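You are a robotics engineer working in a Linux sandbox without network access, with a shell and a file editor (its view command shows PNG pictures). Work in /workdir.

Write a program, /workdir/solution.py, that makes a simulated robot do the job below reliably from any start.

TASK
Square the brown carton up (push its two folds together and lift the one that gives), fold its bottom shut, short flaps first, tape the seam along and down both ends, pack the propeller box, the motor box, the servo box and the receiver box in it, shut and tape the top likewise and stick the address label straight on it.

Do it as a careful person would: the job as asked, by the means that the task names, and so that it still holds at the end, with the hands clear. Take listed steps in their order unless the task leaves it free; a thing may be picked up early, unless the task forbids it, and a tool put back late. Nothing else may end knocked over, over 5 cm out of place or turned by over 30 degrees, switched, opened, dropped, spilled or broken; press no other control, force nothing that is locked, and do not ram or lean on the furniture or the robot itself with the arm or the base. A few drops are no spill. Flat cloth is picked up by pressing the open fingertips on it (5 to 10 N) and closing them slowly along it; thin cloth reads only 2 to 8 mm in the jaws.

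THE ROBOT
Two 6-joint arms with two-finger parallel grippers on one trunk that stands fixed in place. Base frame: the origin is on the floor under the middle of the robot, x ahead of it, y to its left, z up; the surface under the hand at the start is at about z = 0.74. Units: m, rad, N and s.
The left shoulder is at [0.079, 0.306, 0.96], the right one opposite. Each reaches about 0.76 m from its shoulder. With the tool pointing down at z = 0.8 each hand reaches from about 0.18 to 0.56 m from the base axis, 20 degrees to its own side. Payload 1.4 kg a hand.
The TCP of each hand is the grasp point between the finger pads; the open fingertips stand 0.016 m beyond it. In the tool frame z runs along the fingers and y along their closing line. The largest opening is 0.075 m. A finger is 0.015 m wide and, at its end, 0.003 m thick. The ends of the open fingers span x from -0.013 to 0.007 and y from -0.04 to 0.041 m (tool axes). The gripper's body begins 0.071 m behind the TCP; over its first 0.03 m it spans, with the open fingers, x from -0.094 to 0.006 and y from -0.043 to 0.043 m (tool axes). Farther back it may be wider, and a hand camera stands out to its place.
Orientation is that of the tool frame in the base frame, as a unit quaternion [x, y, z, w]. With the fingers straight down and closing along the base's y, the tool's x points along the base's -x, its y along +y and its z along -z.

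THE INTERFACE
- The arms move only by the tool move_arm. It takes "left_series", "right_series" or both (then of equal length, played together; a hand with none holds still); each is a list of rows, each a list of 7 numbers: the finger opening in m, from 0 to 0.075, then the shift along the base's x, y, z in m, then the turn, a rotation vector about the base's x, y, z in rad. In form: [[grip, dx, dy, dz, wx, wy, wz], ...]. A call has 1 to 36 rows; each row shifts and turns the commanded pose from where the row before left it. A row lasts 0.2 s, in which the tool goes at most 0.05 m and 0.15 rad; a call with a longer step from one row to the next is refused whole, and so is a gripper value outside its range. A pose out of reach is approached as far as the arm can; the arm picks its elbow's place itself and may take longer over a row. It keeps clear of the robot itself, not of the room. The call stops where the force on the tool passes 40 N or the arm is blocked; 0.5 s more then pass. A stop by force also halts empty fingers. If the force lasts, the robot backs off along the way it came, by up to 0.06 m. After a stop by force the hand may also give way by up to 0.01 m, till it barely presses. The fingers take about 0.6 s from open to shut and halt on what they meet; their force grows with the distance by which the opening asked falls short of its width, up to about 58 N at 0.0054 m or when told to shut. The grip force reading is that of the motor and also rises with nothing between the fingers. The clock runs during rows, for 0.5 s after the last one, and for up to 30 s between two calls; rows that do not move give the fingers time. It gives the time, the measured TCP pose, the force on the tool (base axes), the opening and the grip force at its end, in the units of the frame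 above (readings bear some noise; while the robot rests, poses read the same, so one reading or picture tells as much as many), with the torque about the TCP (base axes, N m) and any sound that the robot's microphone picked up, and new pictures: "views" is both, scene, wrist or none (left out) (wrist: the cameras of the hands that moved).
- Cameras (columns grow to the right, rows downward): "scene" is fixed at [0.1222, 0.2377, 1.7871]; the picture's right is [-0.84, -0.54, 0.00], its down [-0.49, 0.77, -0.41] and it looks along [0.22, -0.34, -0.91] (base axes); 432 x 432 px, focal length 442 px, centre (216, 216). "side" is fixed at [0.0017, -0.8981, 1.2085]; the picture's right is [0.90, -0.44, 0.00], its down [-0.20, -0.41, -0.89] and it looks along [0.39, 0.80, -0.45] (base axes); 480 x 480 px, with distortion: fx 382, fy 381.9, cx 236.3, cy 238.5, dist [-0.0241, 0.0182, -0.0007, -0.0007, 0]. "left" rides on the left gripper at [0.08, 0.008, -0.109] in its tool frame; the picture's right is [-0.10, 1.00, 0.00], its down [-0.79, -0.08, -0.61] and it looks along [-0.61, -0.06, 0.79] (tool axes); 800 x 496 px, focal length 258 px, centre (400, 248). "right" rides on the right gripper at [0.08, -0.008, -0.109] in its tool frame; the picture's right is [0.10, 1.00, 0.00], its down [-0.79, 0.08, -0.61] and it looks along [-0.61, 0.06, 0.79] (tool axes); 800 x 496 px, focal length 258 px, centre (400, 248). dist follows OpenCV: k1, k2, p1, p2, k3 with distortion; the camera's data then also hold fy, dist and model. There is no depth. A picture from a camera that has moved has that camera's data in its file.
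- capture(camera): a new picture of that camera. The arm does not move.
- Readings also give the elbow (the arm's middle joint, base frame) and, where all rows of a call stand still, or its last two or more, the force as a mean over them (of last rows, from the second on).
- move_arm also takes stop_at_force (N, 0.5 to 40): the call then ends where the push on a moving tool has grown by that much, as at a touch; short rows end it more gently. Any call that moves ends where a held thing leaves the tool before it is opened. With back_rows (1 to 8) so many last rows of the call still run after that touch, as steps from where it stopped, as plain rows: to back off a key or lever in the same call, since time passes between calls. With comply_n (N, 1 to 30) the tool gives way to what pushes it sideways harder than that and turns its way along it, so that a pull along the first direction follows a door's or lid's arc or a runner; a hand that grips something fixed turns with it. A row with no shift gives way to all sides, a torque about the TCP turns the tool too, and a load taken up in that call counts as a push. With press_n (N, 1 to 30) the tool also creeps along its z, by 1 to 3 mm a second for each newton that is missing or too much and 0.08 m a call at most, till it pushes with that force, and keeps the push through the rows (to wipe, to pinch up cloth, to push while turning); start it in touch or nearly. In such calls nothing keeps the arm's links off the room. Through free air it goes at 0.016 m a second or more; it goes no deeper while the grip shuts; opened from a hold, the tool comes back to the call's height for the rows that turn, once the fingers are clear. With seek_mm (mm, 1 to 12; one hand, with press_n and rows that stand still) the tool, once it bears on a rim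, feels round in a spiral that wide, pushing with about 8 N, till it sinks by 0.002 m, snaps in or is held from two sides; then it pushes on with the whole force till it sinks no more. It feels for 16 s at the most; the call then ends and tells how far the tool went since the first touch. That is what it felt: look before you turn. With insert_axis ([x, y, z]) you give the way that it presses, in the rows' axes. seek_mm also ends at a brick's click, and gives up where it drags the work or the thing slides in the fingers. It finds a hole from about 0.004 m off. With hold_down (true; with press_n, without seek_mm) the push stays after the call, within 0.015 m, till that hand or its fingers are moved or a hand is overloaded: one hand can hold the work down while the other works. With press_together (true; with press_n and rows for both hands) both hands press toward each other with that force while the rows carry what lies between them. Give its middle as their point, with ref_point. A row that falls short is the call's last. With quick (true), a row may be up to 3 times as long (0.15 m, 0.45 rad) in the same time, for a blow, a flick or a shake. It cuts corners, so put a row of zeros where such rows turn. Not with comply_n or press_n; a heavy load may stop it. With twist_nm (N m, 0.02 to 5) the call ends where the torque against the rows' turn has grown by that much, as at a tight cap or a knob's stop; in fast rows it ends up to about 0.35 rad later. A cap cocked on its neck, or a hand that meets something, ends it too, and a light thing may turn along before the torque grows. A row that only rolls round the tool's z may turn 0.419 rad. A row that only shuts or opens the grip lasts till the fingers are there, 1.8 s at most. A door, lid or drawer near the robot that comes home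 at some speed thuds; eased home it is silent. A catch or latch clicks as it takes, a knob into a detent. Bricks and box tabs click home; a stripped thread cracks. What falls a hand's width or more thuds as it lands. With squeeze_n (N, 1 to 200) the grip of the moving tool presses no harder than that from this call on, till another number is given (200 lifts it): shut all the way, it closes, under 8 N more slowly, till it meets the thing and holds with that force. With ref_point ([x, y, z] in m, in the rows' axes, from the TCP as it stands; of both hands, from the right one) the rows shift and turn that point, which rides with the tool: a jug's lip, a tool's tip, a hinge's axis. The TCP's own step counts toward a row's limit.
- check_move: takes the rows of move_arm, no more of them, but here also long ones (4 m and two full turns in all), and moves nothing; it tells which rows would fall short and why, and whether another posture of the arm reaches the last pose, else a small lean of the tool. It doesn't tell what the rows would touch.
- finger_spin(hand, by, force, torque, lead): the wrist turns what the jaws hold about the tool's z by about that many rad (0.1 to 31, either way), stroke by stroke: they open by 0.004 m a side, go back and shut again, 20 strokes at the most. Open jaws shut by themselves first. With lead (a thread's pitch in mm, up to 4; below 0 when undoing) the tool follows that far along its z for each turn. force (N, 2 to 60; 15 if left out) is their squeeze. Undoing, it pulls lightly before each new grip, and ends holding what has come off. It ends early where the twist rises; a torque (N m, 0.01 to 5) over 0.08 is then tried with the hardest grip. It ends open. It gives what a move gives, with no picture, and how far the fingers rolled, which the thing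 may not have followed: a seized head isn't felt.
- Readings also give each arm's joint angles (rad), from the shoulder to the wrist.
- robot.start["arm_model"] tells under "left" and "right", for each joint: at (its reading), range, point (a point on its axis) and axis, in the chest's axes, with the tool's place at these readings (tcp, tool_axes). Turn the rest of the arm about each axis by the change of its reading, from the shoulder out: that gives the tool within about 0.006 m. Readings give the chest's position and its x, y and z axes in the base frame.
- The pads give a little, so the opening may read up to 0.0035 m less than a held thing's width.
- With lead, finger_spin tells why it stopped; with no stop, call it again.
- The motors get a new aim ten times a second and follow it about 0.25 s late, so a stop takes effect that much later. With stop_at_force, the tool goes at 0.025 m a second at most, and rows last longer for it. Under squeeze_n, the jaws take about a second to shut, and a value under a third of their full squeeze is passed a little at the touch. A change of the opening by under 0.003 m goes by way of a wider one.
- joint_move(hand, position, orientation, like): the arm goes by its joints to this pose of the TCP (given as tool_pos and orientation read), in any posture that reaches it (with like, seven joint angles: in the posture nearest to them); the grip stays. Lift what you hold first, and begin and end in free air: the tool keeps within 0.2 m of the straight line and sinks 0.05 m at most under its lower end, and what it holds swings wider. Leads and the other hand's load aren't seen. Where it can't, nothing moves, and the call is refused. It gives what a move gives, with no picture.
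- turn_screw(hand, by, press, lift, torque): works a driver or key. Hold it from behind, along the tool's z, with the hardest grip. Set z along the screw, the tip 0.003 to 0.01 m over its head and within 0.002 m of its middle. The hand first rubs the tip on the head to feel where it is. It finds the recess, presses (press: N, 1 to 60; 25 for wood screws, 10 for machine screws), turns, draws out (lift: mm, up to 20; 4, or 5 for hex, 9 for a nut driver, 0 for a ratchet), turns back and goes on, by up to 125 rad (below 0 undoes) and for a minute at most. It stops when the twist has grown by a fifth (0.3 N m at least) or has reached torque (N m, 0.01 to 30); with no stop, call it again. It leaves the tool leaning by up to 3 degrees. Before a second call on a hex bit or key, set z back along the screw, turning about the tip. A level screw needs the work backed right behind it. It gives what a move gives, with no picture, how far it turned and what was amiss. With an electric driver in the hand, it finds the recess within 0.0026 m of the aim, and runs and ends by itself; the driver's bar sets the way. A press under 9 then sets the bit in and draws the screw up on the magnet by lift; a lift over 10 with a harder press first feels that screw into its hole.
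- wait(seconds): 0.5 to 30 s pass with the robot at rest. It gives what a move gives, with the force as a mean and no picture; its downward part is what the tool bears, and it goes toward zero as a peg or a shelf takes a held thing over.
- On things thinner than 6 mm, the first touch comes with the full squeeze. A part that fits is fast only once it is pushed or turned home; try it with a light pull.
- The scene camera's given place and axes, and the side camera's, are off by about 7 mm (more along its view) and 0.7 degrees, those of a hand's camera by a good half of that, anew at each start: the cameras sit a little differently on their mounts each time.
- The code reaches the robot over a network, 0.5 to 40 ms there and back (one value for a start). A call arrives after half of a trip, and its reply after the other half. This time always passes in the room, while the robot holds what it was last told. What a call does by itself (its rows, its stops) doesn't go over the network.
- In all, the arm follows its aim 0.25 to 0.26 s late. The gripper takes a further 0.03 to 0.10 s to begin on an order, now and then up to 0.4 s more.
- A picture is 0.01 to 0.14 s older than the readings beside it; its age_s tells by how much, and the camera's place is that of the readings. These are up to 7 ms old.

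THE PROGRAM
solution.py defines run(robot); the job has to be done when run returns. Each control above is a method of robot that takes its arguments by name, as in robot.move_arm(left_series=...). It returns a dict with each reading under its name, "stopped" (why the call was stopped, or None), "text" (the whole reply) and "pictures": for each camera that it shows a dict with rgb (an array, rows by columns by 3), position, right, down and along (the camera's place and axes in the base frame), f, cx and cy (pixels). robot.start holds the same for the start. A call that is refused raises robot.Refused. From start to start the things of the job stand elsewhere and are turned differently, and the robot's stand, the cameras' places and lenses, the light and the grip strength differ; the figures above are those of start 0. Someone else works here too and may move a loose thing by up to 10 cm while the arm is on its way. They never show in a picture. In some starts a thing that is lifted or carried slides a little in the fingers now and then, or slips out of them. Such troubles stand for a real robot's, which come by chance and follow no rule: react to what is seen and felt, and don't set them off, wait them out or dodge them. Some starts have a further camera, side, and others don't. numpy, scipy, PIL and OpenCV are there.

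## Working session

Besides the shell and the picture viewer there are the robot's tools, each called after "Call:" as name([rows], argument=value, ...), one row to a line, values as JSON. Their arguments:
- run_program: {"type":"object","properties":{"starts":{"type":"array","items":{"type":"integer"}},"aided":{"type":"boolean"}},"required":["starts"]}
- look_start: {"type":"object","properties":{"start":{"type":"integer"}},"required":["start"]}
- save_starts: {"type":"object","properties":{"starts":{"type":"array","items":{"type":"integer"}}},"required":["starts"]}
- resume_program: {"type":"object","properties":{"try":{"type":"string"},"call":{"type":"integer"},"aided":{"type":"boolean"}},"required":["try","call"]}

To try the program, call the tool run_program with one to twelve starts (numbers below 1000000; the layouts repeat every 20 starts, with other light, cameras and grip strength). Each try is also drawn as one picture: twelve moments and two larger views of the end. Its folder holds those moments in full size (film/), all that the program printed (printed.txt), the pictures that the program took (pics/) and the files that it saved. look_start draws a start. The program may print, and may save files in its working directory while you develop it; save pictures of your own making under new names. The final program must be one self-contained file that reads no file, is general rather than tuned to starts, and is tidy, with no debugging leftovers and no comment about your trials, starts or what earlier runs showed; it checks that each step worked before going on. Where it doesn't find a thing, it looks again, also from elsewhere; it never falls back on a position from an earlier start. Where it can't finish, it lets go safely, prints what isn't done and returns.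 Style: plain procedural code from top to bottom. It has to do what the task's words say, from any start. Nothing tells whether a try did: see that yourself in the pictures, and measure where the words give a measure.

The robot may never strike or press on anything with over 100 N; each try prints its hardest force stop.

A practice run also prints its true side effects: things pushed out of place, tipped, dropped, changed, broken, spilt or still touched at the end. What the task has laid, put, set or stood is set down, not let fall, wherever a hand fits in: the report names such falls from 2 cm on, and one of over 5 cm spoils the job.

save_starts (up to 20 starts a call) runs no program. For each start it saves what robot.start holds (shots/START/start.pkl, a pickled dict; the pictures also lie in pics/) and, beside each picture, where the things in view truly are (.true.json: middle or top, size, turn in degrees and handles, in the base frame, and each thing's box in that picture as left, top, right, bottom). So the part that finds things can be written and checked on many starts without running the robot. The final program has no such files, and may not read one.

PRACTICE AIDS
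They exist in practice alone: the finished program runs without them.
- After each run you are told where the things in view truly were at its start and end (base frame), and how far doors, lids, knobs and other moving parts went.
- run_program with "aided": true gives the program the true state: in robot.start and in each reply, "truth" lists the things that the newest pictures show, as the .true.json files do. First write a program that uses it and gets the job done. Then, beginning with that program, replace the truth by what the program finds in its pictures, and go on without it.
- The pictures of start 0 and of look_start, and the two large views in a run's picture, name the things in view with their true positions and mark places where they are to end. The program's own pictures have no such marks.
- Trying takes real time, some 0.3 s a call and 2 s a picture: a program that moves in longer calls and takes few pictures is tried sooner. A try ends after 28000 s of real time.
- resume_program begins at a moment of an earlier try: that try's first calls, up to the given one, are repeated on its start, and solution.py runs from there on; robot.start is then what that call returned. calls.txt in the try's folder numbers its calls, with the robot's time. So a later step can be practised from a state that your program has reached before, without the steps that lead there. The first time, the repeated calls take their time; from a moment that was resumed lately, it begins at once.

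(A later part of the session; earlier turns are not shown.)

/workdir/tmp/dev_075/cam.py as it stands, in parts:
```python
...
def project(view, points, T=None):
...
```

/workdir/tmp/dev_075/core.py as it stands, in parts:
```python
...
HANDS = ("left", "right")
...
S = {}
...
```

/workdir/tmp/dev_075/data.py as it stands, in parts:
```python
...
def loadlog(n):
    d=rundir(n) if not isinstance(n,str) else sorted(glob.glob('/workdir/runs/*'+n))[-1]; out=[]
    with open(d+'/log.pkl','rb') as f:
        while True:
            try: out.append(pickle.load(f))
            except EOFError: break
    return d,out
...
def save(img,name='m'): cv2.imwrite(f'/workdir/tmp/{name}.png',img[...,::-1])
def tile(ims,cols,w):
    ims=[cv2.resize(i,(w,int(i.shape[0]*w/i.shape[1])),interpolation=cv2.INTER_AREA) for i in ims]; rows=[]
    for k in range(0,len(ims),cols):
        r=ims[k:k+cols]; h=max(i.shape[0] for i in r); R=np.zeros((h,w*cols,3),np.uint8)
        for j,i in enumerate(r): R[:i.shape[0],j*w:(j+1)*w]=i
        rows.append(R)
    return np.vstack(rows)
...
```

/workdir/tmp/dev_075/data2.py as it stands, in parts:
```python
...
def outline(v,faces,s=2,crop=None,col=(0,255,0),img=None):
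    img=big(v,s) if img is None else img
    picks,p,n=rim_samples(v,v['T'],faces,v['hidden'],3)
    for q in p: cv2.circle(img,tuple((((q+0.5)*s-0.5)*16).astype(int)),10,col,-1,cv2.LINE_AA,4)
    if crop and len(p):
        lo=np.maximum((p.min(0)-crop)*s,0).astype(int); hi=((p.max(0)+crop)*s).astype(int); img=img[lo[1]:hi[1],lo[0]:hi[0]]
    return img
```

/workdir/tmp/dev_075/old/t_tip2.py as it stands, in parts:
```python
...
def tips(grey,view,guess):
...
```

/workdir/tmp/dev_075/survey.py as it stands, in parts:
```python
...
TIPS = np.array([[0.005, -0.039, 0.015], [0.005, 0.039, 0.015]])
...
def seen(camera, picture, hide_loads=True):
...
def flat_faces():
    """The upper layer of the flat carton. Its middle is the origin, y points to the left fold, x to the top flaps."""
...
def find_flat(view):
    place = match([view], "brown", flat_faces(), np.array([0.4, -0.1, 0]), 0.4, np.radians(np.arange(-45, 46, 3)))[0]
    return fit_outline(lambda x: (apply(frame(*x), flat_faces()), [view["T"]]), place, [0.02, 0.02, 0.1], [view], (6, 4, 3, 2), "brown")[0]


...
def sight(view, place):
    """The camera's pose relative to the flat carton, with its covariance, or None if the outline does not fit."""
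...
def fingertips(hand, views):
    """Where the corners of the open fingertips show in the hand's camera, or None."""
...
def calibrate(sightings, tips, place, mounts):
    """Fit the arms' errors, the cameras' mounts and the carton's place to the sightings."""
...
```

```bash
cd /workdir/dev; cat plan.py body.py
```

```text
from body import *
from motion import *

BEAM = cuboid((-0.07, -0.44, 0.79), (0.158, 0.44, 0.862))
POST = cuboid((-0.08, -0.03, 0.86), (-0.015, 0.03, 1.7))
MARGIN = 0.025
FINGER = np.array([[-0.0025, 0.002, 0.009, 0.008], [-0.005, 0.004, -0.005, 0.011], [-0.003, 0.006, -0.022, 0.011], [-0.022, 0.006, -0.024, 0.012],
                   *[[x, 0.01, -0.043, 0.012] for x in (-0.004, -0.022, -0.04)], *[[x, 0.008, -0.062, 0.014] for x in np.linspace(-0.085, -0.004, 5)]])
PALM = np.array([*[[x, y, -0.08, 0.021] for x in (-0.06, -0.03) for y in (-0.025, 0, 0.025)], *[[-0.0445, 0, z, 0.033] for z in (-0.11, -0.14, -0.17)],
                 [0.092, 0, -0.123, 0.027], *[[x, 0, -0.13, 0.012] for x in (0.005, 0.03, 0.055)]])
GIRTH = np.r_[0.033, 0.035, 0.035, [0.042] * 8]


def block(T, lo, hi):
    """A box to keep clear of, given by two corners in the frame T."""
    return inv(T @ pose(np.add(lo, hi) / 2)), np.abs(np.subtract(hi, lo)) / 2


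def balls(hand, q, opening):
    """Middles and radii of spheres that cover the arm, the hand and what it holds."""
    shoulder, elbow, first, second, T = links(hand, q)
    finger = FINGER + [0, opening / 2, 0, 0]
    own = np.vstack([finger, finger * [1, -1, 1, 1], PALM, S["load"][hand]])
    out = np.cross(unit(second - first), [-np.sin(q[0]), np.cos(q[0]), 0])
    arm = [second, second + 0.06 * out, (first + second) / 2, *np.linspace(first, elbow, 6), *np.linspace(elbow, shoulder, 4)[1:3]]
    return np.vstack([apply(T, own[:, :3]), arm]), np.r_[own[:, 3], GIRTH]


def corners_of(blocks):
    return [apply(inv(T), cuboid(-half, half)) for T, half in blocks]


def clearance(blocks):
    """A function that tells how far points stay from these blocks."""
    frames, halves = np.array([b[0][:3] for b in blocks]), np.array([b[1] for b in blocks])

    def distance(points):
        d = np.abs((points @ frames[:, :, :3].reshape(-1, 3).T).reshape(len(points), -1, 3) + frames[:, :, 3]) - halves
        return (np.linalg.norm(np.maximum(d, 0), axis=2) + np.minimum(d.max(2), 0)).min(1)

    return distance


def world_without(*names):
    return [b for name, blocks in S["world"].items() if name not in names for b in blocks]


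def gauge(hand, ignore=(), also=()):
    """A function that tells how far the arm's spheres stay from the things known, the other arm and its own upper arm."""
    other, from_things = HANDS[hand == "left"], clearance([*world_without(*ignore), *also])
    centres, sizes = balls(other, joints(other, aimed(other))[0], gap(other))

    def distance(points, radii):
        d = from_things(points)
        if other not in ignore:
            d = np.minimum(d, (np.linalg.norm(points[:, None] - centres, axis=2) - sizes).min(1))
        upper = np.vstack([points[-3:], BASE[hand], BASE[hand] - 0.06 * Z])
        d[:-10] = np.minimum(d[:-10], np.linalg.norm(points[:-10, None] - upper, axis=2).min(1) - 0.072)
        return d - radii

    return distance


def way(hand, q0, q1, opening):
    """Joint angles that lead from q0 to q1 clear of everything, or None."""
    distance = gauge(hand)
    ends = [(p, distance(p, r)) for p, r in (balls(hand, q, opening) for q in (q0, q1))]
    lever = np.array([0.5, 0.5, 0.45, 0.25, 0.2, 0.12]) + 0.2 * bool(len(S["load"][hand]))

    def free(a, b):
        s, length = 0, np.linalg.norm((b - a) * lever) + 1e-9
        while True:
            p, r = balls(hand, a + s * (b - a), opening)
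            need = np.min([d - 0.002 + 0.15 * np.linalg.norm(p - at, axis=1) for at, d in ends], 0)
            spare = (distance(p, r) - np.minimum(need, MARGIN)).min()
            if spare < 0 or s == 1:
                return spare >= 0
            s = min(1, s + (0.01 + spare) / length)

    if ends[1][1].min() < -0.03:
        return None
    if free(q0, q1):
        return [q0, q1]
    chance, trees, found = np.random.default_rng(0), [[[q0]], [[q1]]], []
    for i in range(1500):
        mine, others = trees[i % 2], trees[1 - i % 2]
        q = mine[chance.integers(len(mine))][-1] + chance.normal(0, chance.uniform(0.01, 0.1), 6) / lever
        q = np.clip(q, LIMITS[:, 0] + [0, 0, 0.5, 0, 0, 0] + 0.13, LIMITS[:, 1] - 0.13)
        a, b = (min(tree, key=lambda path: np.linalg.norm((path[-1] - q) * lever)) for tree in (mine, others))
        if free(a[-1], q):
            mine.append(a + [q])
            if free(q, b[-1]):
                found.append((a + [q] + b[::-1])[::1 - 2 * (i % 2)])
        if len(found) > 3 or (found and i > 400):
            break
    if not found:
        return None
    path = min(found, key=lambda p: np.linalg.norm(np.diff(p, axis=0) * lever, axis=1).sum())
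    for _ in range(2):
        path, short = [a + s * (b - a) for a, b in zip(path, path[1:]) for s in (0, 0.5)] + path[-1:], []
        while len(path) > 1:
            short.append(path[0])
            path = path[next((k for k in range(len(path) - 1, 1, -1) if free(path[0], path[k])), 1):]
        path = (short + path)[::-1]
    return path


def sweep(hand, q0, q1, pace=1):
    """The rows that take the arm from one set of joint angles to another."""
    fine = [links(hand, q0 + s * (q1 - q0))[-1] for s in np.linspace(0, 1, 13)]
    n = int(np.ceil(12 * max(max(d / 0.046, a / 0.14) for d, a in map(apart, fine, fine[1:])) / pace)) or 1
    return [links(hand, q0 + s * (q1 - q0))[-1] for s in np.arange(1, n + 1) / n]


def travel(hand, T, grip=None):
    """Take the hand through free air to this pose."""
    q, room = joints(hand, T)
    path = way(hand, joints(hand, aimed(hand))[0], q, max(gap(hand), grip or 0)) if room > -0.05 else None
    require(path, f"the {hand} hand finds no free way")
    rows = [row for a, b in zip(path, path[1:]) for row in sweep(hand, a, b, 0.7 if len(S["load"][hand]) else 1)]
    play({hand: rows}, None if grip is None else {hand: grip})


def hover(hand, T, grip=None):
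    """Travel to this pose and settle there. Gives the hand's lead."""
    travel(hand, T, grip)
    return settle({hand: T})[hand]


def parking(hand):
    return pose([0.27, 0.42 if hand == "left" else -0.5, 0.98], aim([0.15, 0, -1], -X))


def park(*hands):
    for hand in hands:
        if max(apart(aimed(hand), parking(hand))) > 0.03:
            travel(hand, parking(hand))


def furnish():
    """Note the table and the robot's stand."""
    S["world"] = {"table": [block(np.eye(4), (-1, -2, 0.5), (2, 2, TABLE))],
                  "stand": [block(np.eye(4), BEAM[0], BEAM[-1]), block(np.eye(4), POST[0] - 0.02, POST[-1] + 0.02)]}


def clear_of_stand(points):
    """How far a thing with these points lies in front of the robot's stand, whose beam hangs low over the table."""
    return np.where(np.abs(points[..., 1]) < BEAM[-1, 1] + 0.02, points[..., 0] - BEAM[-1, 0], 1).min(-1)


def axes(azimuth, lean, roll=0):
    """Tool axes with the fingers leaning from straight down toward this azimuth. With no roll the camera is behind them."""
    return rot(Z, azimuth) @ rot(Y, -lean) @ aim(-Z, -X) @ rot(Z, roll)
from cam import *


def cuboid(lo, hi):
    return np.array([[x, y, z] for x in (lo[0], hi[0]) for y in (lo[1], hi[1]) for z in (lo[2], hi[2])], float)


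def barrel(a, b, radius, n=8):
    R = aim(np.subtract(b, a), [0.31, 0.52, 0.79])
    ring = radius * np.array([np.cos(t) * R[:, 0] + np.sin(t) * R[:, 1] for t in np.arange(n) * 2 * np.pi / n])
    return np.vstack([ring + a, ring + b])


def hand_parts(hand, opening):
    """Convex pieces of a hand, as corner points in the tool frame."""
    parts = []
    for s in (-1, 1):
        g = opening / 2
        parts.append(np.array([[x, s * (g + y), z] for x, y, z in (
            (0.006, 0, 0.016), (-0.011, 0, 0.016), (0.006, 0.003, 0.016), (-0.011, 0.003, 0.016), (0.006, 0.008, -0.008),
            (0.006, 0, -0.06), (0.006, 0.022, -0.06), (-0.05, 0, -0.045), (-0.05, 0.022, -0.06), (-0.05, 0, -0.06))]))
        parts.append(cuboid((-0.094, s * (g - 0.015), -0.067), (0.006, s * (g + 0.022), -0.056)))
    parts.append(cuboid((-0.078, -0.043, -0.093), (-0.011, 0.043, -0.064)))
    parts.append(barrel((-0.0445, 0, -0.09), (-0.0445, 0, -0.2), 0.031))
    y = 0.008 if hand == "left" else -0.008
    parts.append(barrel((0.083, y, -0.112), (0.1, y, -0.134), 0.018))
    parts.append(barrel((0.09, y, -0.125), (-0.02, 0, -0.14), 0.006, 4))
    return parts


def hand_body(hand, opening):
    """Corner points of the hand behind its fingers, in the tool frame."""
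    points = np.vstack(hand_parts(hand, opening))
    return points[points[:, 2] < -0.04]


def arm_parts(hand, T, opening):
    """Convex pieces of a whole arm in the base frame, for this tool pose."""
    q = joints(hand, T)[0]
    shoulder, elbow, first, second, _ = links(hand, q)
    across = turn(q[0] * Z) @ Y
    out = -np.cross(across, unit(second - first))
    bent = elbow + 0.06 * np.cross(unit(first - elbow), across)
    return [apply(T, p) for p in hand_parts(hand, opening)] + [
        barrel(second + 0.03 * out, second + 0.078 * out, 0.033), barrel(first, second + 0.04 * out - 0.03 * unit(second - first), 0.03),
        barrel(first - 0.035 * across, first + 0.035 * across, 0.035), barrel(first, bent, 0.038),
        barrel(elbow, bent, 0.05), barrel(shoulder, elbow, 0.042)]


def paint(view, parts, grow=0):
    """The picture's mask of these convex pieces."""
    mask = np.zeros(view["rgb"].shape[:2], np.uint8)
    for part in parts:
        depth = (part - view["T"][:3, 3]) @ view["T"][:3, 2] - 0.015
        a, b = np.nonzero((depth[:, None] > 0) & (depth < 0))
        part = np.vstack([part[depth > 0], part[a] + (part[b] - part[a]) * (depth[a] / (depth[a] - depth[b]))[:, None]])
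        if len(part) > 2:
            cv2.fillConvexPoly(mask, cv2.convexHull(project(view, part).round().astype(np.int32)), 1)
    return cv2.dilate(mask, cv2.getStructuringElement(cv2.MORPH_ELLIPSE, (2 * grow + 1,) * 2)) if grow else mask
```

```bash
cd /workdir/dev; python3 mont.py 075_start114 3 520 10 12 13 28 30 32 34 36 38 40 42
```

```text
(1560, 1486)
```

View /workdir/dev/tmp/m.png

```text
The path /workdir/dev/tmp/m.png does not exist. Please provide a valid path.
```

```bash
cd /workdir/dev; cat mont.py | tail -12; ls /workdir/tmp | head -30
```

```text
        im=Image.open(f).convert('RGB')
        if im.width==800: im=im.rotate(180)
        if crop: im=im.crop([int(v) for v in crop.split(',')])
        im=im.resize((W,int(im.height*W/im.width)),Image.LANCZOS)
        ImageDraw.Draw(im).text((3,3),f.split('/')[-1][:-4],fill=(255,255,0)); ims.append(im)
ims=ims or [Image.new("RGB",(W,20))]
rows=[ims[i:i+cols] for i in range(0,len(ims),cols)]
M=Image.new('RGB',(W*cols,sum(max(i.height for i in r) for r in rows))); y=0
for r in rows:
    for k,i in enumerate(r): M.paste(i,(k*W,y))
    y+=max(i.height for i in r)
M.save('/workdir/tmp/m.png'); print(M.size)
S.pkl
a.png
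a.py
b.png
bak1
cal.pkl
cal2.pkl
ck
d1.txt
d2.txt
dd.txt
dev_069
dev_071
dev_073
dev_074
dev_075
dry
dryall.txt
h1.pkl
h2.pkl
leaf.pkl
m.png
m0.png
m1.png
s0_left.png
s0_right.png
s0_scene.png
s0_side.png
sight_006_start2.pkl
sight_006_start9.pkl
```

View /workdir/tmp/m.png

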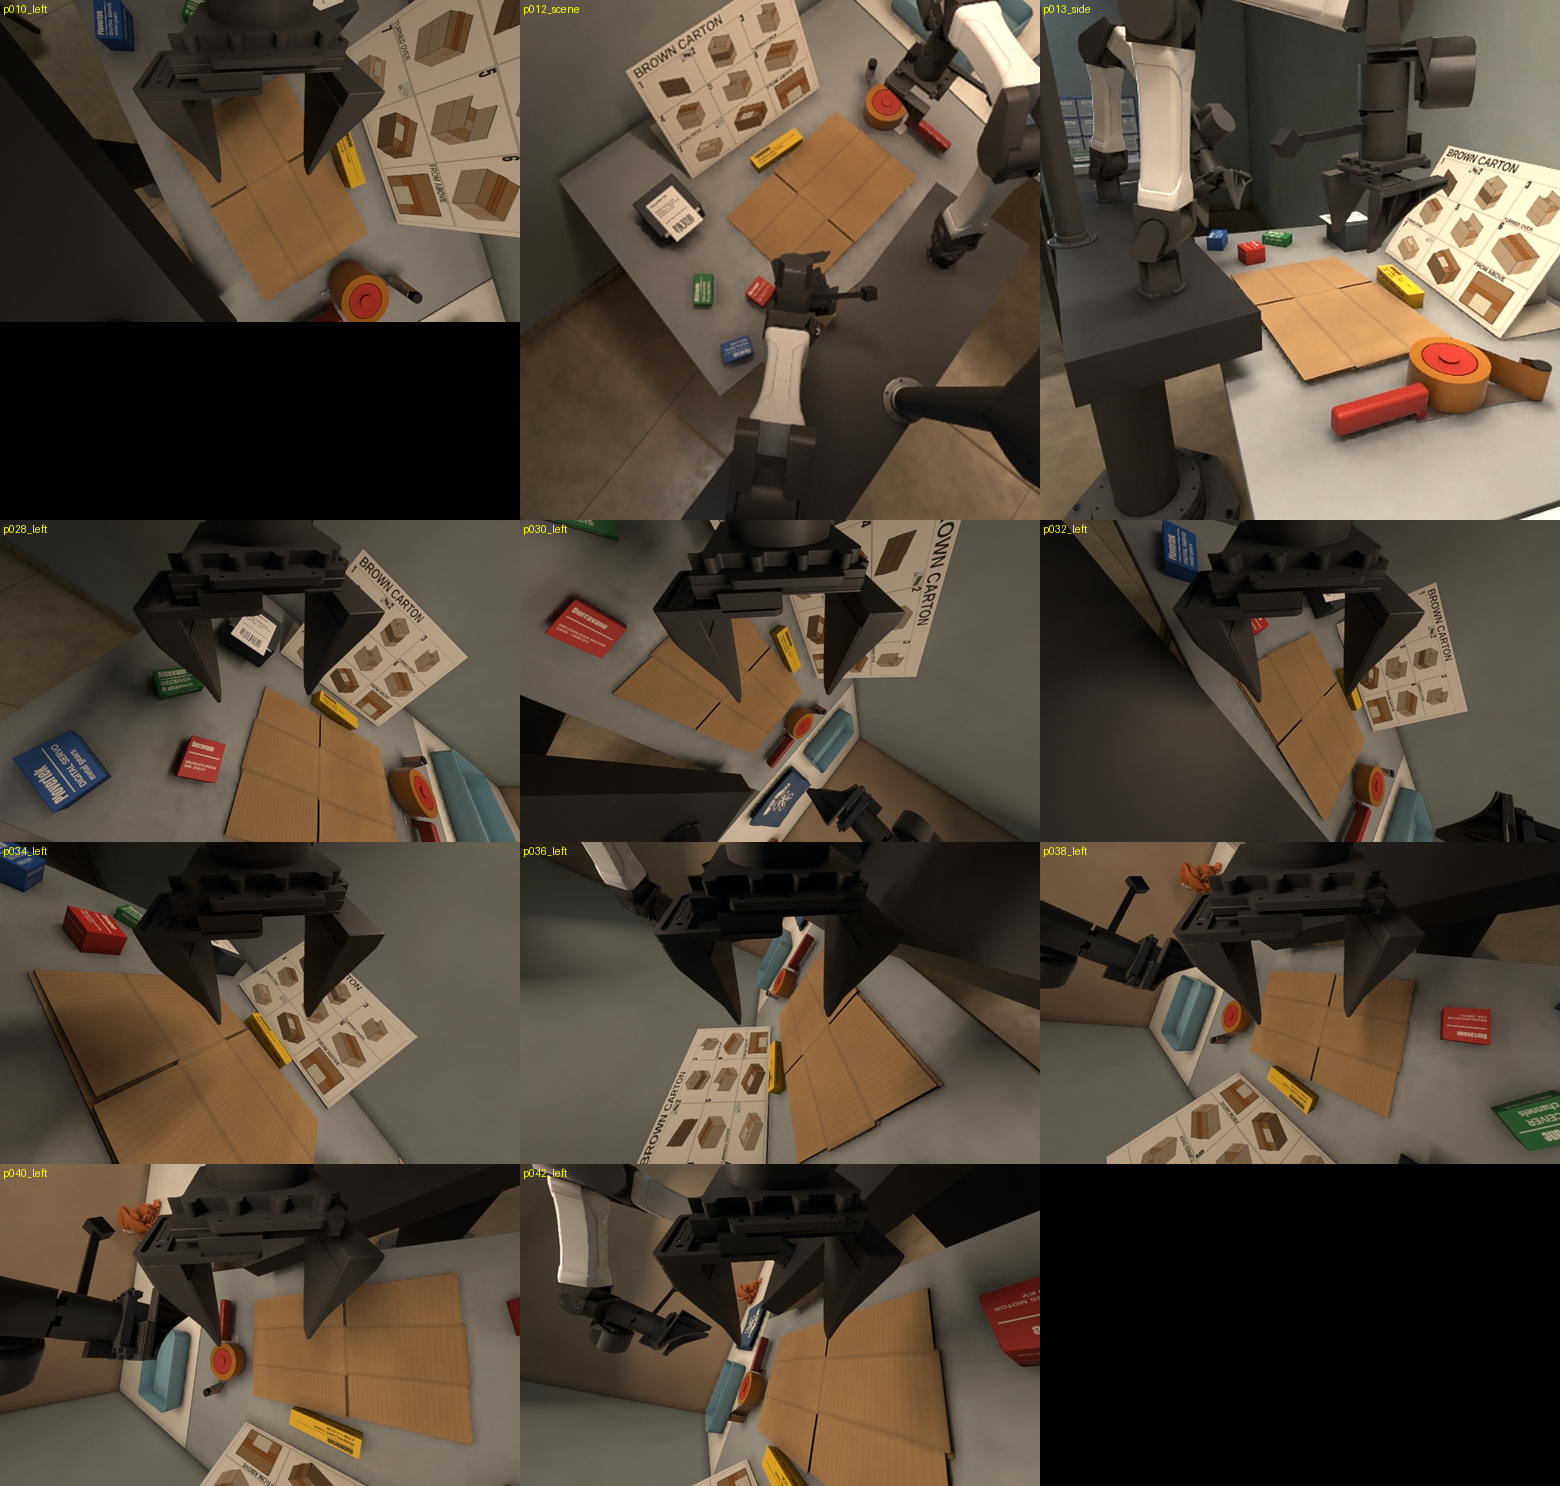

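```bash
cd /workdir/dev; cat data2.py data.py t_sv2.py | head -120; cat fit.py
```

```text
"""Replay logged pictures as views, with the calibration that the run had at its end (or at that call)."""
from data import *
from survey import *
def replay(run,cams=None,lo=0,hi=10**9,final=False):
    d,L=loadlog(run); last=None
    for k,name,kw,e,st in L:
        if 'left_tool_pos' in e: last=e
        if not lo<=k<=hi: continue
        for c,p in e['pictures'].items():
            if cams and c not in cams: continue
            im=cv2.imread(f'{d}/p{k:03d}_{c}.png')
            if im is None: continue
            S.update(load={h:NO_LOAD for h in HANDS}); S.update(L[-1][4] if final else st); S['reading']=last
            v=seen(c,dict(p,rgb=im[...,::-1].copy())); v['k']=k; v['truth']={t['name']:t for t in e.get('truth',[])}
            yield v
def start_view(i,c='scene'):
    d,T=shot(i)
    class R: start=d
    begin(R); v=seen(c,d['pictures'][c]); v['truth']=T; return v
def outline(v,faces,s=2,crop=None,col=(0,255,0),img=None):
    img=big(v,s) if img is None else img
    picks,p,n=rim_samples(v,v['T'],faces,v['hidden'],3)
    for q in p: cv2.circle(img,tuple((((q+0.5)*s-0.5)*16).astype(int)),10,col,-1,cv2.LINE_AA,4)
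    if crop and len(p):
        lo=np.maximum((p.min(0)-crop)*s,0).astype(int); hi=((p.max(0)+crop)*s).astype(int); img=img[lo[1]:hi[1],lo[0]:hi[0]]
    return img
import pickle,glob,json
from cam import *
np.set_printoptions(precision=4, suppress=True, linewidth=200)
def rundir(n): return sorted(glob.glob(f'/workdir/runs/{n:03d}_*'))[0] if n else sorted(glob.glob('/workdir/runs/*'))[-1]
def loadlog(n):
    d=rundir(n) if not isinstance(n,str) else sorted(glob.glob('/workdir/runs/*'+n))[-1]; out=[]
    with open(d+'/log.pkl','rb') as f:
        while True:
            try: out.append(pickle.load(f))
            except EOFError: break
    return d,out
def views(n,cams=None):
    """(call, camera, view, last reading, truth)"""
    d,L=loadlog(n); last=None; truth=None
    for k,name,kw,e,aims in L:
        if 't' in e: last=e
        truth=e.get('truth',truth)
        for c,p in e['pictures'].items():
            if cams and c not in cams: continue
            im=cv2.imread(f'{d}/p{k:03d}_{c}.png')
            if im is None: continue
            yield k,c,view_of(dict(p,rgb=im[...,::-1].copy())),last,truth
def shot(i):
    d=pickle.load(open(f'/workdir/shots/{i}/start.pkl','rb')); T={}
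    for f in glob.glob(f'/workdir/shots/{i}/pics/*.true.json'):
        for t in json.load(open(f))['things']: T[t['name']]=t
    return d,T
def tool(r,h): return pose(r[h+'_tool_pos'],Rotation.from_quat(r[h+'_orientation']).as_matrix())
def draw(img,view,segs,col=(0,255,0),s=1,T=None):
    for a,b in segs:
        P=np.linspace(a,b,8); TT=view['T'] if T is None else T
        ok=((P-TT[:3,3])@TT[:3,2])>0.01
        p=(project(view,P,T)+0.5)*s-0.5
        for i in range(7):
            if ok[i] and ok[i+1] and abs(p[i:i+2]).max()<1e4: cv2.line(img,tuple((p[i]*16).astype(int)),tuple((p[i+1]*16).astype(int)),col,1,cv2.LINE_AA,4)
def big(view,s): return np.ascontiguousarray(cv2.resize(view['rgb'],None,fx=s,fy=s,interpolation=cv2.INTER_CUBIC))
def save(img,name='m'): cv2.imwrite(f'/workdir/tmp/{name}.png',img[...,::-1])
def tile(ims,cols,w):
    ims=[cv2.resize(i,(w,int(i.shape[0]*w/i.shape[1])),interpolation=cv2.INTER_AREA) for i in ims]; rows=[]
    for k in range(0,len(ims),cols):
        r=ims[k:k+cols]; h=max(i.shape[0] for i in r); R=np.zeros((h,w*cols,3),np.uint8)
        for j,i in enumerate(r): R[:i.shape[0],j*w:(j+1)*w]=i
        rows.append(R)
    return np.vstack(rows)
def boxsegs(lo,hi,T=np.eye(4)):
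    c=apply(T,[[ (lo,hi)[i][0],(lo,hi)[j][1],(lo,hi)[k][2]] for i in(0,1) for j in(0,1) for k in(0,1)])
    return [(c[a],c[b]) for a in range(8) for b in range(a) if bin(a^b).count('1')==1]
from data import *
from survey import *
import sys
np.set_printoptions(precision=1,suppress=True,linewidth=200)
for run in sys.argv[1:]:
    d,L=loadlog(run); S.update(L[0][4]); S['grey']={}; mounts=dict(S['mount']); sightings=[]; tips={}; place=None; own={h:[] for h in HANDS}
    for k,name,kw,e,st in L[:39]:
        if 'left_tool_pos' in e: S['reading']=e
        if name!='capture': continue
        (c,p),=e['pictures'].items(); v=seen(c,dict(p,rgb=cv2.imread(f'{d}/p{k:03d}_{c}.png')[...,::-1].copy()))
        if c=='scene':
            if place is None: guess=place=find_flat(v); sightings=[sight(v,place)]
            continue
        own[c].append(v); f=sight(v,place)
        if f: sightings.append(f); place=calibrate(sightings,tips,guess,mounts)[0]
        if len(own[c])==8: tips[c]=fingertips(c,own[c])
    place,mis=calibrate(sightings,tips,guess,mounts); print(run,''.join(s[0][0] for s in sightings),mis,flush=True)
from body import *

LONG, WIDE, HIGH, BOARD, FLAP = 0.24, 0.17, 0.101, 0.0035, 0.085
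CELL = 0.005
# Each colour's hue and its leeway in degrees, its least saturation, and the mix of red, green and blue that sets it off.
COLOURS = {"red": (6, 22, 0.35, (1, -1, 0)), "yellow": (80, 12, 0.6, (0, 1, -1)), "green": (140, 22, 0.2, (-1.5, 1.5, 0)),
           "blue": (238, 20, 0.2, (-1.5, 0, 1.5))}


def ramp(x, a, b):
    return np.clip((x - a) / (b - a), 0, 1).astype(np.float32)


def table_grey(view):
    """The table's colour in this picture."""
    spots = np.array([[x, y, TABLE] for x in np.arange(0.22, 0.62, 0.01) for y in np.arange(-0.5, 0.2, 0.01)])
    px = project(view, spots[(spots - view["T"][:3, 3]) @ view["T"][:3, 2] > 0.03])
    c = sample(view["smooth"], px[((px > 0) & (px < np.array(view["rgb"].shape[1::-1]) - 1)).all(1)]) + 1
    c = c[(c[:, 1] > 0.8 * np.median(c[:, 1])) & (np.abs(np.log(c[:, 0] * c[:, 2] / c[:, 1] ** 2)) < 0.2) & (np.log(c[:, 0] / c[:, 2]) > -0.1)]
    warm = np.log(c[:, 0] / c[:, 2])
    return np.median(c[warm < np.percentile(warm, 10) + 0.15], 0)


def tint(view, colour):
    """Two layers: how far each pixel differs from the table toward this colour, and how like the colour it is."""
    if colour not in view:
        lin = (view["smooth"] / view["grey"]).astype(np.float32)
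        u, w = np.moveaxis(-np.diff(np.log(lin + 0.03)), -1, 0)
        strength, light = np.hypot(u, w), lin[..., 1]
        if colour == "brown":
            level = lin[..., 0] - lin[..., 2]
            like = ramp(u, 0.08, 0.16) * ramp(w, 0.08, 0.18) * ramp(w - u, -0.25, -0.1) * ramp(w - 2 * u, 0.45, 0.25) * ramp(level, 0.06, 0.11)
        elif colour == "redness":
            level, like = u, (u + 3) / 4
        elif colour == "white":
            level, like = light - 0.6, ramp(light, 1.05, 1.3) * ramp(strength, 0.2, 0.12)
        elif colour == "table":
            level, like = light, ramp(light, 0.55, 0.7) * ramp(light, 1.4, 1.25) * ramp(strength, 0.11, 0.07)
        else:
            hue, leeway, least, mix = COLOURS[colour]
            level = lin @ np.float32(mix)
            like = ramp(np.abs((np.degrees(np.arctan2(w, u)) - hue + 180) % 360 - 180), 1.5 * leeway, leeway) * ramp(strength, 0.8 * least, 1.2 * least)
        view[colour] = np.dstack([level, like])
    return view[colour]


def rim_samples(view, T, faces, hidden, step=7):
    """Points on the outline of these quadrilaterals as seen from T: face, corner, and part of the way to the next."""
    scale = 3
    px = project(view, faces, T)
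    front = (((faces - T[:3, 3]) @ T[:3, 2]) > 0.01).all(1)
    h, w = hidden.shape
    cover = np.zeros((h * scale, w * scale), np.uint8)
    for face, quad, whole in zip(faces, px, front):
        if not whole:
            fine = np.linspace(face, np.roll(face, -1, 0), 30).reshape(-1, 3)
            quad = project(view, fine[(fine - T[:3, 3]) @ T[:3, 2] > 0.01], T)
        if len(quad) > 2:
            cv2.fillConvexPoly(cover, cv2.convexHull(((quad + 0.5) * scale).astype(np.int32)), 1)
    picks = []
    for i, face in enumerate(faces):
        for k in range(4):
            n = int(np.clip(np.linalg.norm(px[i, k] - px[i, (k + 1) % 4]) / step, 2, 60))
            picks += [(i, k, t) for t in (np.arange(n) + 0.5) / n]
    picks = np.array(picks)
    i, k = picks[:, 0].astype(int), picks[:, 1].astype(int)
    P = rim_points(faces, picks)
    p = project(view, P, T)
    along = project(view, P + 1e-3 * (faces[i, (k + 1) % 4] - faces[i, k]), T) - p
    normal = along[:, ::-1] * [1, -1] / (np.linalg.norm(along, axis=1, keepdims=True) + 1e-12)
    inward = project(view, P + 1e-2 * (faces[i].mean(1) - P), T) - p
    normal *= np.where((normal * inward).sum(1) > 0, -1, 1)[:, None]
    ok = ((P - T[:3, 3]) @ T[:3, 2] > 0.02) & ((p > 3) & (p < [w - 4, h - 4])).all(1)
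    ok &= sample(cover, (p + 1.5 * normal + 0.5) * scale) == 0
    ok &= sample(cover, (p - 2 * normal + 0.5) * scale) == 1
    ok &= sample(hidden, p) == 0
    return picks[ok], p[ok], normal[ok]


def rim_points(faces, picks):
    i, k, t = picks[:, 0].astype(int), picks[:, 1].astype(int), picks[:, 2:]
    return faces[i, k] * (1 - t) + faces[i, (k + 1) % 4] * t


def find_rim(image, hidden, p, normal, reach):
    """Where, along each normal, the thing ends. image holds a colour contrast and how like the thing each pixel is."""
    d = np.arange(-reach - 3, reach + 3.01, 0.5)
    px = p[:, None] + d[:, None] * normal[:, None]
    level, like = np.moveaxis(sample(image, px), -1, 0)
    blind = (sample(hidden, px) > 0) | ((px < 1) | (px > np.array(hidden.shape[::-1]) - 2)).any(-1)
    n = len(d) - 12
    inside = sum(level[:, j:j + n] for j in (1, 2, 3, 4)) / 4
    outside = sum(level[:, j:j + n] for j in (8, 9, 10, 11)) / 4
    score = (inside - outside) / (np.abs(inside) + 0.1) * like[:, 2:2 + n] * ~(blind[:, :n] | blind[:, 12:])
    best = (score * np.exp(-0.5 * (d[6:-6] / reach) ** 2)).argmax(1)
    rows = np.arange(len(p))[:, None]
    near = best[:, None] + np.arange(2, 11)
    slope = np.maximum(level[rows, near - 1] - level[rows, near + 1], 0) ** 2 + 1e-9
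    return (slope * d[near]).sum(1) / slope.sum(1), ramp(score[rows[:, 0], best], 0.2, 0.45)


def fit_outline(scene, x, spread, views, reaches, colour):
    """Fit x so that the faces of scene(x) = (faces, camera poses) have the outline that the views show.

    Returns x, its covariance, and for each view the rim points expected and those found where expected."""
    start, x, spread = np.array(x, float), np.array(x, float), np.array(spread, float)
    for reach in reaches:
        faces, cameras = scene(x)
        found = []
        for view, T in zip(views, cameras):
            picks, p, normal = rim_samples(view, T, faces, view["hidden"])
            shift, weight = find_rim(tint(view, colour), view["hidden"], p, normal, reach) if len(p) else (np.zeros(0),) * 2
            found.append((picks, p + shift[:, None] * normal, normal, weight))

        def misses(x):
            faces, cameras = scene(x)
            return [((project(v, rim_points(faces, f[0]), T) - f[1]) * f[2]).sum(1) for v, T, f in zip(views, cameras, found)]

        weight = np.concatenate([f[3] for f in found])
        now = np.concatenate(misses(x))
        J = np.column_stack([(np.concatenate(misses(x + 1e-3 * e)) - now) / 1e-3 for e in np.diag(spread)])
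        step = np.zeros(len(x))
        for scale in (reach / 2, reach / 3, reach / 4, reach / 4):
            w = weight / (1 + ((now + J @ step) / scale) ** 2) ** 2 / max(1, reach / 4) ** 2
            H = J.T @ (w[:, None] * J) + np.eye(len(x))
            step = -np.linalg.solve(H, J.T @ (w * now) + (x - start) / spread)
        x = x + step * spread
    tally = np.array([(len(m), ((np.abs(m) < 1.5) & (f[3] > 0.3)).sum()) for m, f in zip(misses(x), found)])
    return x, np.linalg.inv(H) * np.outer(spread, spread), tally


def table_map(view, colour, cells):
    """How like this colour the picture is at these places, from -1 to 1, and 0 where it does not show them."""
    px = project(view, cells)
    known = ((cells - view["T"][:3, 3]) @ view["T"][:3, 2] > 0.03) & ((px > 1) & (px < np.array(view["rgb"].shape[1::-1]) - 2)).all(-1)
    return (2 * sample(tint(view, colour)[..., 1], px) - 1) * (known & (sample(view["hidden"], px) == 0))


def level_grid(middle, span, height):
    x, y = np.meshgrid(*[c + np.arange(-span, span, CELL) for c in middle[:2]], indexing="ij")
    return np.dstack([x, y, np.full(x.shape, height)])


def match(views, colour, faces, near, span, yaws):
    """The place (x, y, yaw), within span of near, where the outline of these faces best covers the colour, and how well."""
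    size = np.linalg.norm(faces[..., :2], axis=-1).max()
    half, band = int(size / CELL) + 14, min(0.025, 0.4 * size) / CELL
    cells = level_grid(near, span + half * CELL, TABLE + faces[..., 2].max())
    votes = [table_map(view, colour, cells) for view in views]
    allowed = (np.linalg.norm(cells[..., :2] - near[:2], axis=-1) < span) & (np.abs(cells[..., :2] - (0.42, -0.1)) < (0.36, 0.68)).all(-1)
    best = (-np.inf,)
    for yaw in yaws:
        points, score, shown = apply(frame(*near[:2], yaw), faces), 0, 0
        for view, vote in zip(views, votes):
            eye, cover = view["T"][:3, 3], np.zeros((2 * half + 1,) * 2, np.uint8)
            shadow = eye + (points - eye) * (cells[0, 0, 2] - eye[2]) / (points[..., 2:] - eye[2])
            for quad in (shadow[..., 1::-1] - near[1::-1]) / CELL + half:
                cv2.fillConvexPoly(cover, cv2.convexHull((16 * quad).astype(np.int32)), 1, shift=4)
            inside, outside = (cv2.distanceTransform(m, cv2.DIST_L2, 3) for m in (cover, 1 - cover))
            kernel, ring = np.where(inside > band, 0.3, cover), (outside > 0) & (outside <= band)
            kernel = (kernel / kernel.sum() - ring / ring.sum()).astype(np.float32) / 2
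            score = score + cv2.filter2D(vote, -1, kernel, borderType=cv2.BORDER_CONSTANT)
            shown = shown + cv2.filter2D(np.abs(vote), -1, np.abs(kernel), borderType=cv2.BORDER_CONSTANT)
        score = np.where(allowed, score / np.maximum(shown, 1) ** 0.5, -1)
        k = np.unravel_index(score.argmax(), score.shape)
        if score[k] > best[0]:
            best = (score[k], np.array([*cells[k][:2], yaw]))
    return best[::-1]


def fit_shape(views, colour, shape, x, spread):
    """Fit x so that the faces shape(x) have the outline that the views show, each camera being a little off.

    Returns x, the share of the outline in view that is found there, and how far x may be off."""
    n = len(x)
    slack = [[0.002] * 3 + [0.005] * 3 if view["camera"] in HANDS else [0.001] * 3 + [0.0005] * 3 for view in views]

    def scene(y):
        return shape(y[:n]), [view["T"] @ nudge(d) for view, d in zip(views, y[n:].reshape(-1, 6))]

    y, C, tally = fit_outline(scene, np.r_[x, np.zeros(6 * len(views))], np.r_[spread, np.ravel(slack)], views, (12, 8, 6, 4, 3, 2, 2), colour)
    return y[:n], tally[:, 1].sum() / (tally[:, 0].sum() + 2), np.sqrt(np.diag(C))[:n]


def nudge(x):
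    return pose(x[:3], turn(x[3:6]))
```

```bash
cd /workdir/dev; cat > t_sv3.py <<'E'
from data2 import *
import sys
np.set_printoptions(precision=2,suppress=True,linewidth=200)
run,lo,hi=sys.argv[1],int(sys.argv[2]),int(sys.argv[3])
d,L=loadlog(run); S.update(L[0][4]); S['grey']={}; mounts=dict(S['mount']); sightings=[]; tips={}; place=None; own={h:[] for h in HANDS}; ims=[]; ks=[]
for k,name,kw,e,st in L:
    if 'left_tool_pos' in e: S['reading']=e
    if name!='capture' or not lo<=k<=hi: continue
    (c,p),=e['pictures'].items(); v=seen(c,dict(p,rgb=cv2.imread(f'{d}/p{k:03d}_{c}.png')[...,::-1].copy()))
    if c=='scene':
        if place is None: guess=place=find_flat(v); sightings=[sight(v,place)]; ks=[k]
        continue
    if c=='side': continue
    own[c].append(v); f=sight(v,place)
    if f:
        sightings.append(f); ks.append(k); place,mis=calibrate(sightings,tips,guess,mounts)
        print(k,c,mis,np.degrees(S['error'][c][:6]),np.sqrt(np.diag(f[3]))*1000)
        if c=='left':
            img=outline(dict(v,T=f[2]),flat_faces(),1); ims.append(img[::-1,::-1])
    else: print(k,c,'none')
    if len(own[c])==8: tips[c]=fingertips(c,own[c]); print('tips',tips[c] and tips[c][1]-project(own[c][0],TIPS,mounts[c]))
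place,mis=calibrate(sightings,tips,guess,mounts); print(run,ks,mis,np.degrees(S['error']['left'][:6]),S['error']['left'][6:]*1000)
pickle.dump((sightings,tips,guess,mounts),open('/workdir/tmp/sv.pkl','wb'))
save(tile(ims,3,520))
E
python3 t_sv3.py 075_start114 26 61
```

```text
28 left [0.26 0.12] [ 0.39 -0.21 -0.44 -2.61  0.32 -1.85] [1.03 3.42 3.68 8.32 3.07 2.58]
30 left [0.27 0.55 7.93] [ 0.46 -0.28 -0.41 -2.54  0.33 -1.74] [2.97 2.86 0.75 5.02 6.18 5.17]
32 left [ 0.26  4.3  11.13  4.51] [-0.48 -0.38 -0.34 -4.06  0.   -3.19] [2.04 1.79 1.37 3.95 4.51 2.22]
34 left [ 0.29  1.45 10.74 10.52  1.69] [ 0.08  0.55 -1.24 -4.38 -0.11 -3.62] [1.25 1.99 0.46 6.69 3.62 2.61]
36 left [ 0.29  1.52 11.03 10.48  1.73  1.52] [ 0.06  0.41 -1.9  -4.06 -0.41 -4.24] [3.61 0.77 1.06 2.29 7.87 4.09]
38 left [ 0.3   2.19 11.52 10.55  1.42  1.39  2.6 ] [ 0.09  0.31 -1.14 -4.35 -0.41 -4.56] [ 3.92  9.06  1.34 17.59  8.13 12.18]
40 left [ 0.31  1.56 10.36  9.06  3.86  3.41  3.22  4.04] [-0.35 -0.59 -0.39 -4.27  0.56 -4.18] [1.8  2.69 0.86 4.42 3.92 4.4 ]
42 left none
tips [[-7.21  1.26]
 [-7.87  1.39]]
45 right [ 0.29  1.51 11.11  9.95  3.16  2.03  2.56  7.18  0.11] [ 0.05  0.18  0.24  1.4  -1.45  2.06] [1.56 1.47 0.9  4.06 3.5  3.95]
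47 right [ 0.3   1.68 10.99  9.9   3.04  2.1   2.45  7.11  0.51  0.64] [ 0.55  0.3   0.7   0.98 -1.28  2.6 ] [1.99 1.44 0.49 4.82 4.98 3.44]
49 right [ 0.3   1.54 11.09  9.93  3.14  2.05  2.54  7.12  0.49  1.22  0.72] [ 0.08 -0.1   0.69  1.76 -1.51  1.95] [1.16 2.2  1.05 4.43 2.91 2.26]
51 right [ 0.29  1.51 11.1   9.92  3.16  2.05  2.56  7.13  0.76  1.54  0.83  1.09] [ 0.04  0.92  0.36  1.44 -1.56  1.87] [2.46 2.69 1.16 6.29 4.67 2.82]
54 right [ 0.3   1.5  11.11  9.91  3.17  2.06  2.56  7.12  0.54  1.63  0.88  1.34  0.69] [-0.02  0.59  0.53  1.41 -1.47  1.65] [2.39 2.51 1.26 4.21 5.37 3.73]
56 right [ 0.29  1.49 11.11  9.9   3.18  2.06  2.57  7.13  0.58  1.73  0.88  1.37  0.77  3.52] [-0.03  0.54  0.44  1.55 -1.35  1.61] [ 5.97  1.56  0.99  4.05 11.93  7.57]
58 right [ 0.3   1.5  11.11  9.91  3.18  2.07  2.57  7.12  0.58  1.73  0.86  1.32  0.66  3.85  0.33] [-0.04  0.54  0.75  1.23 -1.36  1.61] [0.64 0.69 0.28 2.39 1.84 1.42]
60 right [ 0.3   1.49 11.12  9.91  3.18  2.06  2.57  7.12  0.61  1.85  0.84  1.45  0.51  3.84  0.4   2.  ] [-0.08  0.27  0.67  1.43 -1.35  1.55] [2.64 1.96 1.55 5.72 5.43 4.18]
tips [[ 2.53 -5.75]
 [ 4.33 -5.61]]
075_start114 [26, 28, 30, 32, 34, 36, 38, 40, 45, 47, 49, 51, 54, 56, 58, 60] [ 0.3   1.48 11.12  9.91  3.19  2.06  2.57  7.12  0.61  1.86  0.84  1.49  0.48  3.86  0.41  1.96] [-0.19 -0.23 -0.89 -4.21  0.23 -4.61] [-18.5   13.66  -7.96]
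```

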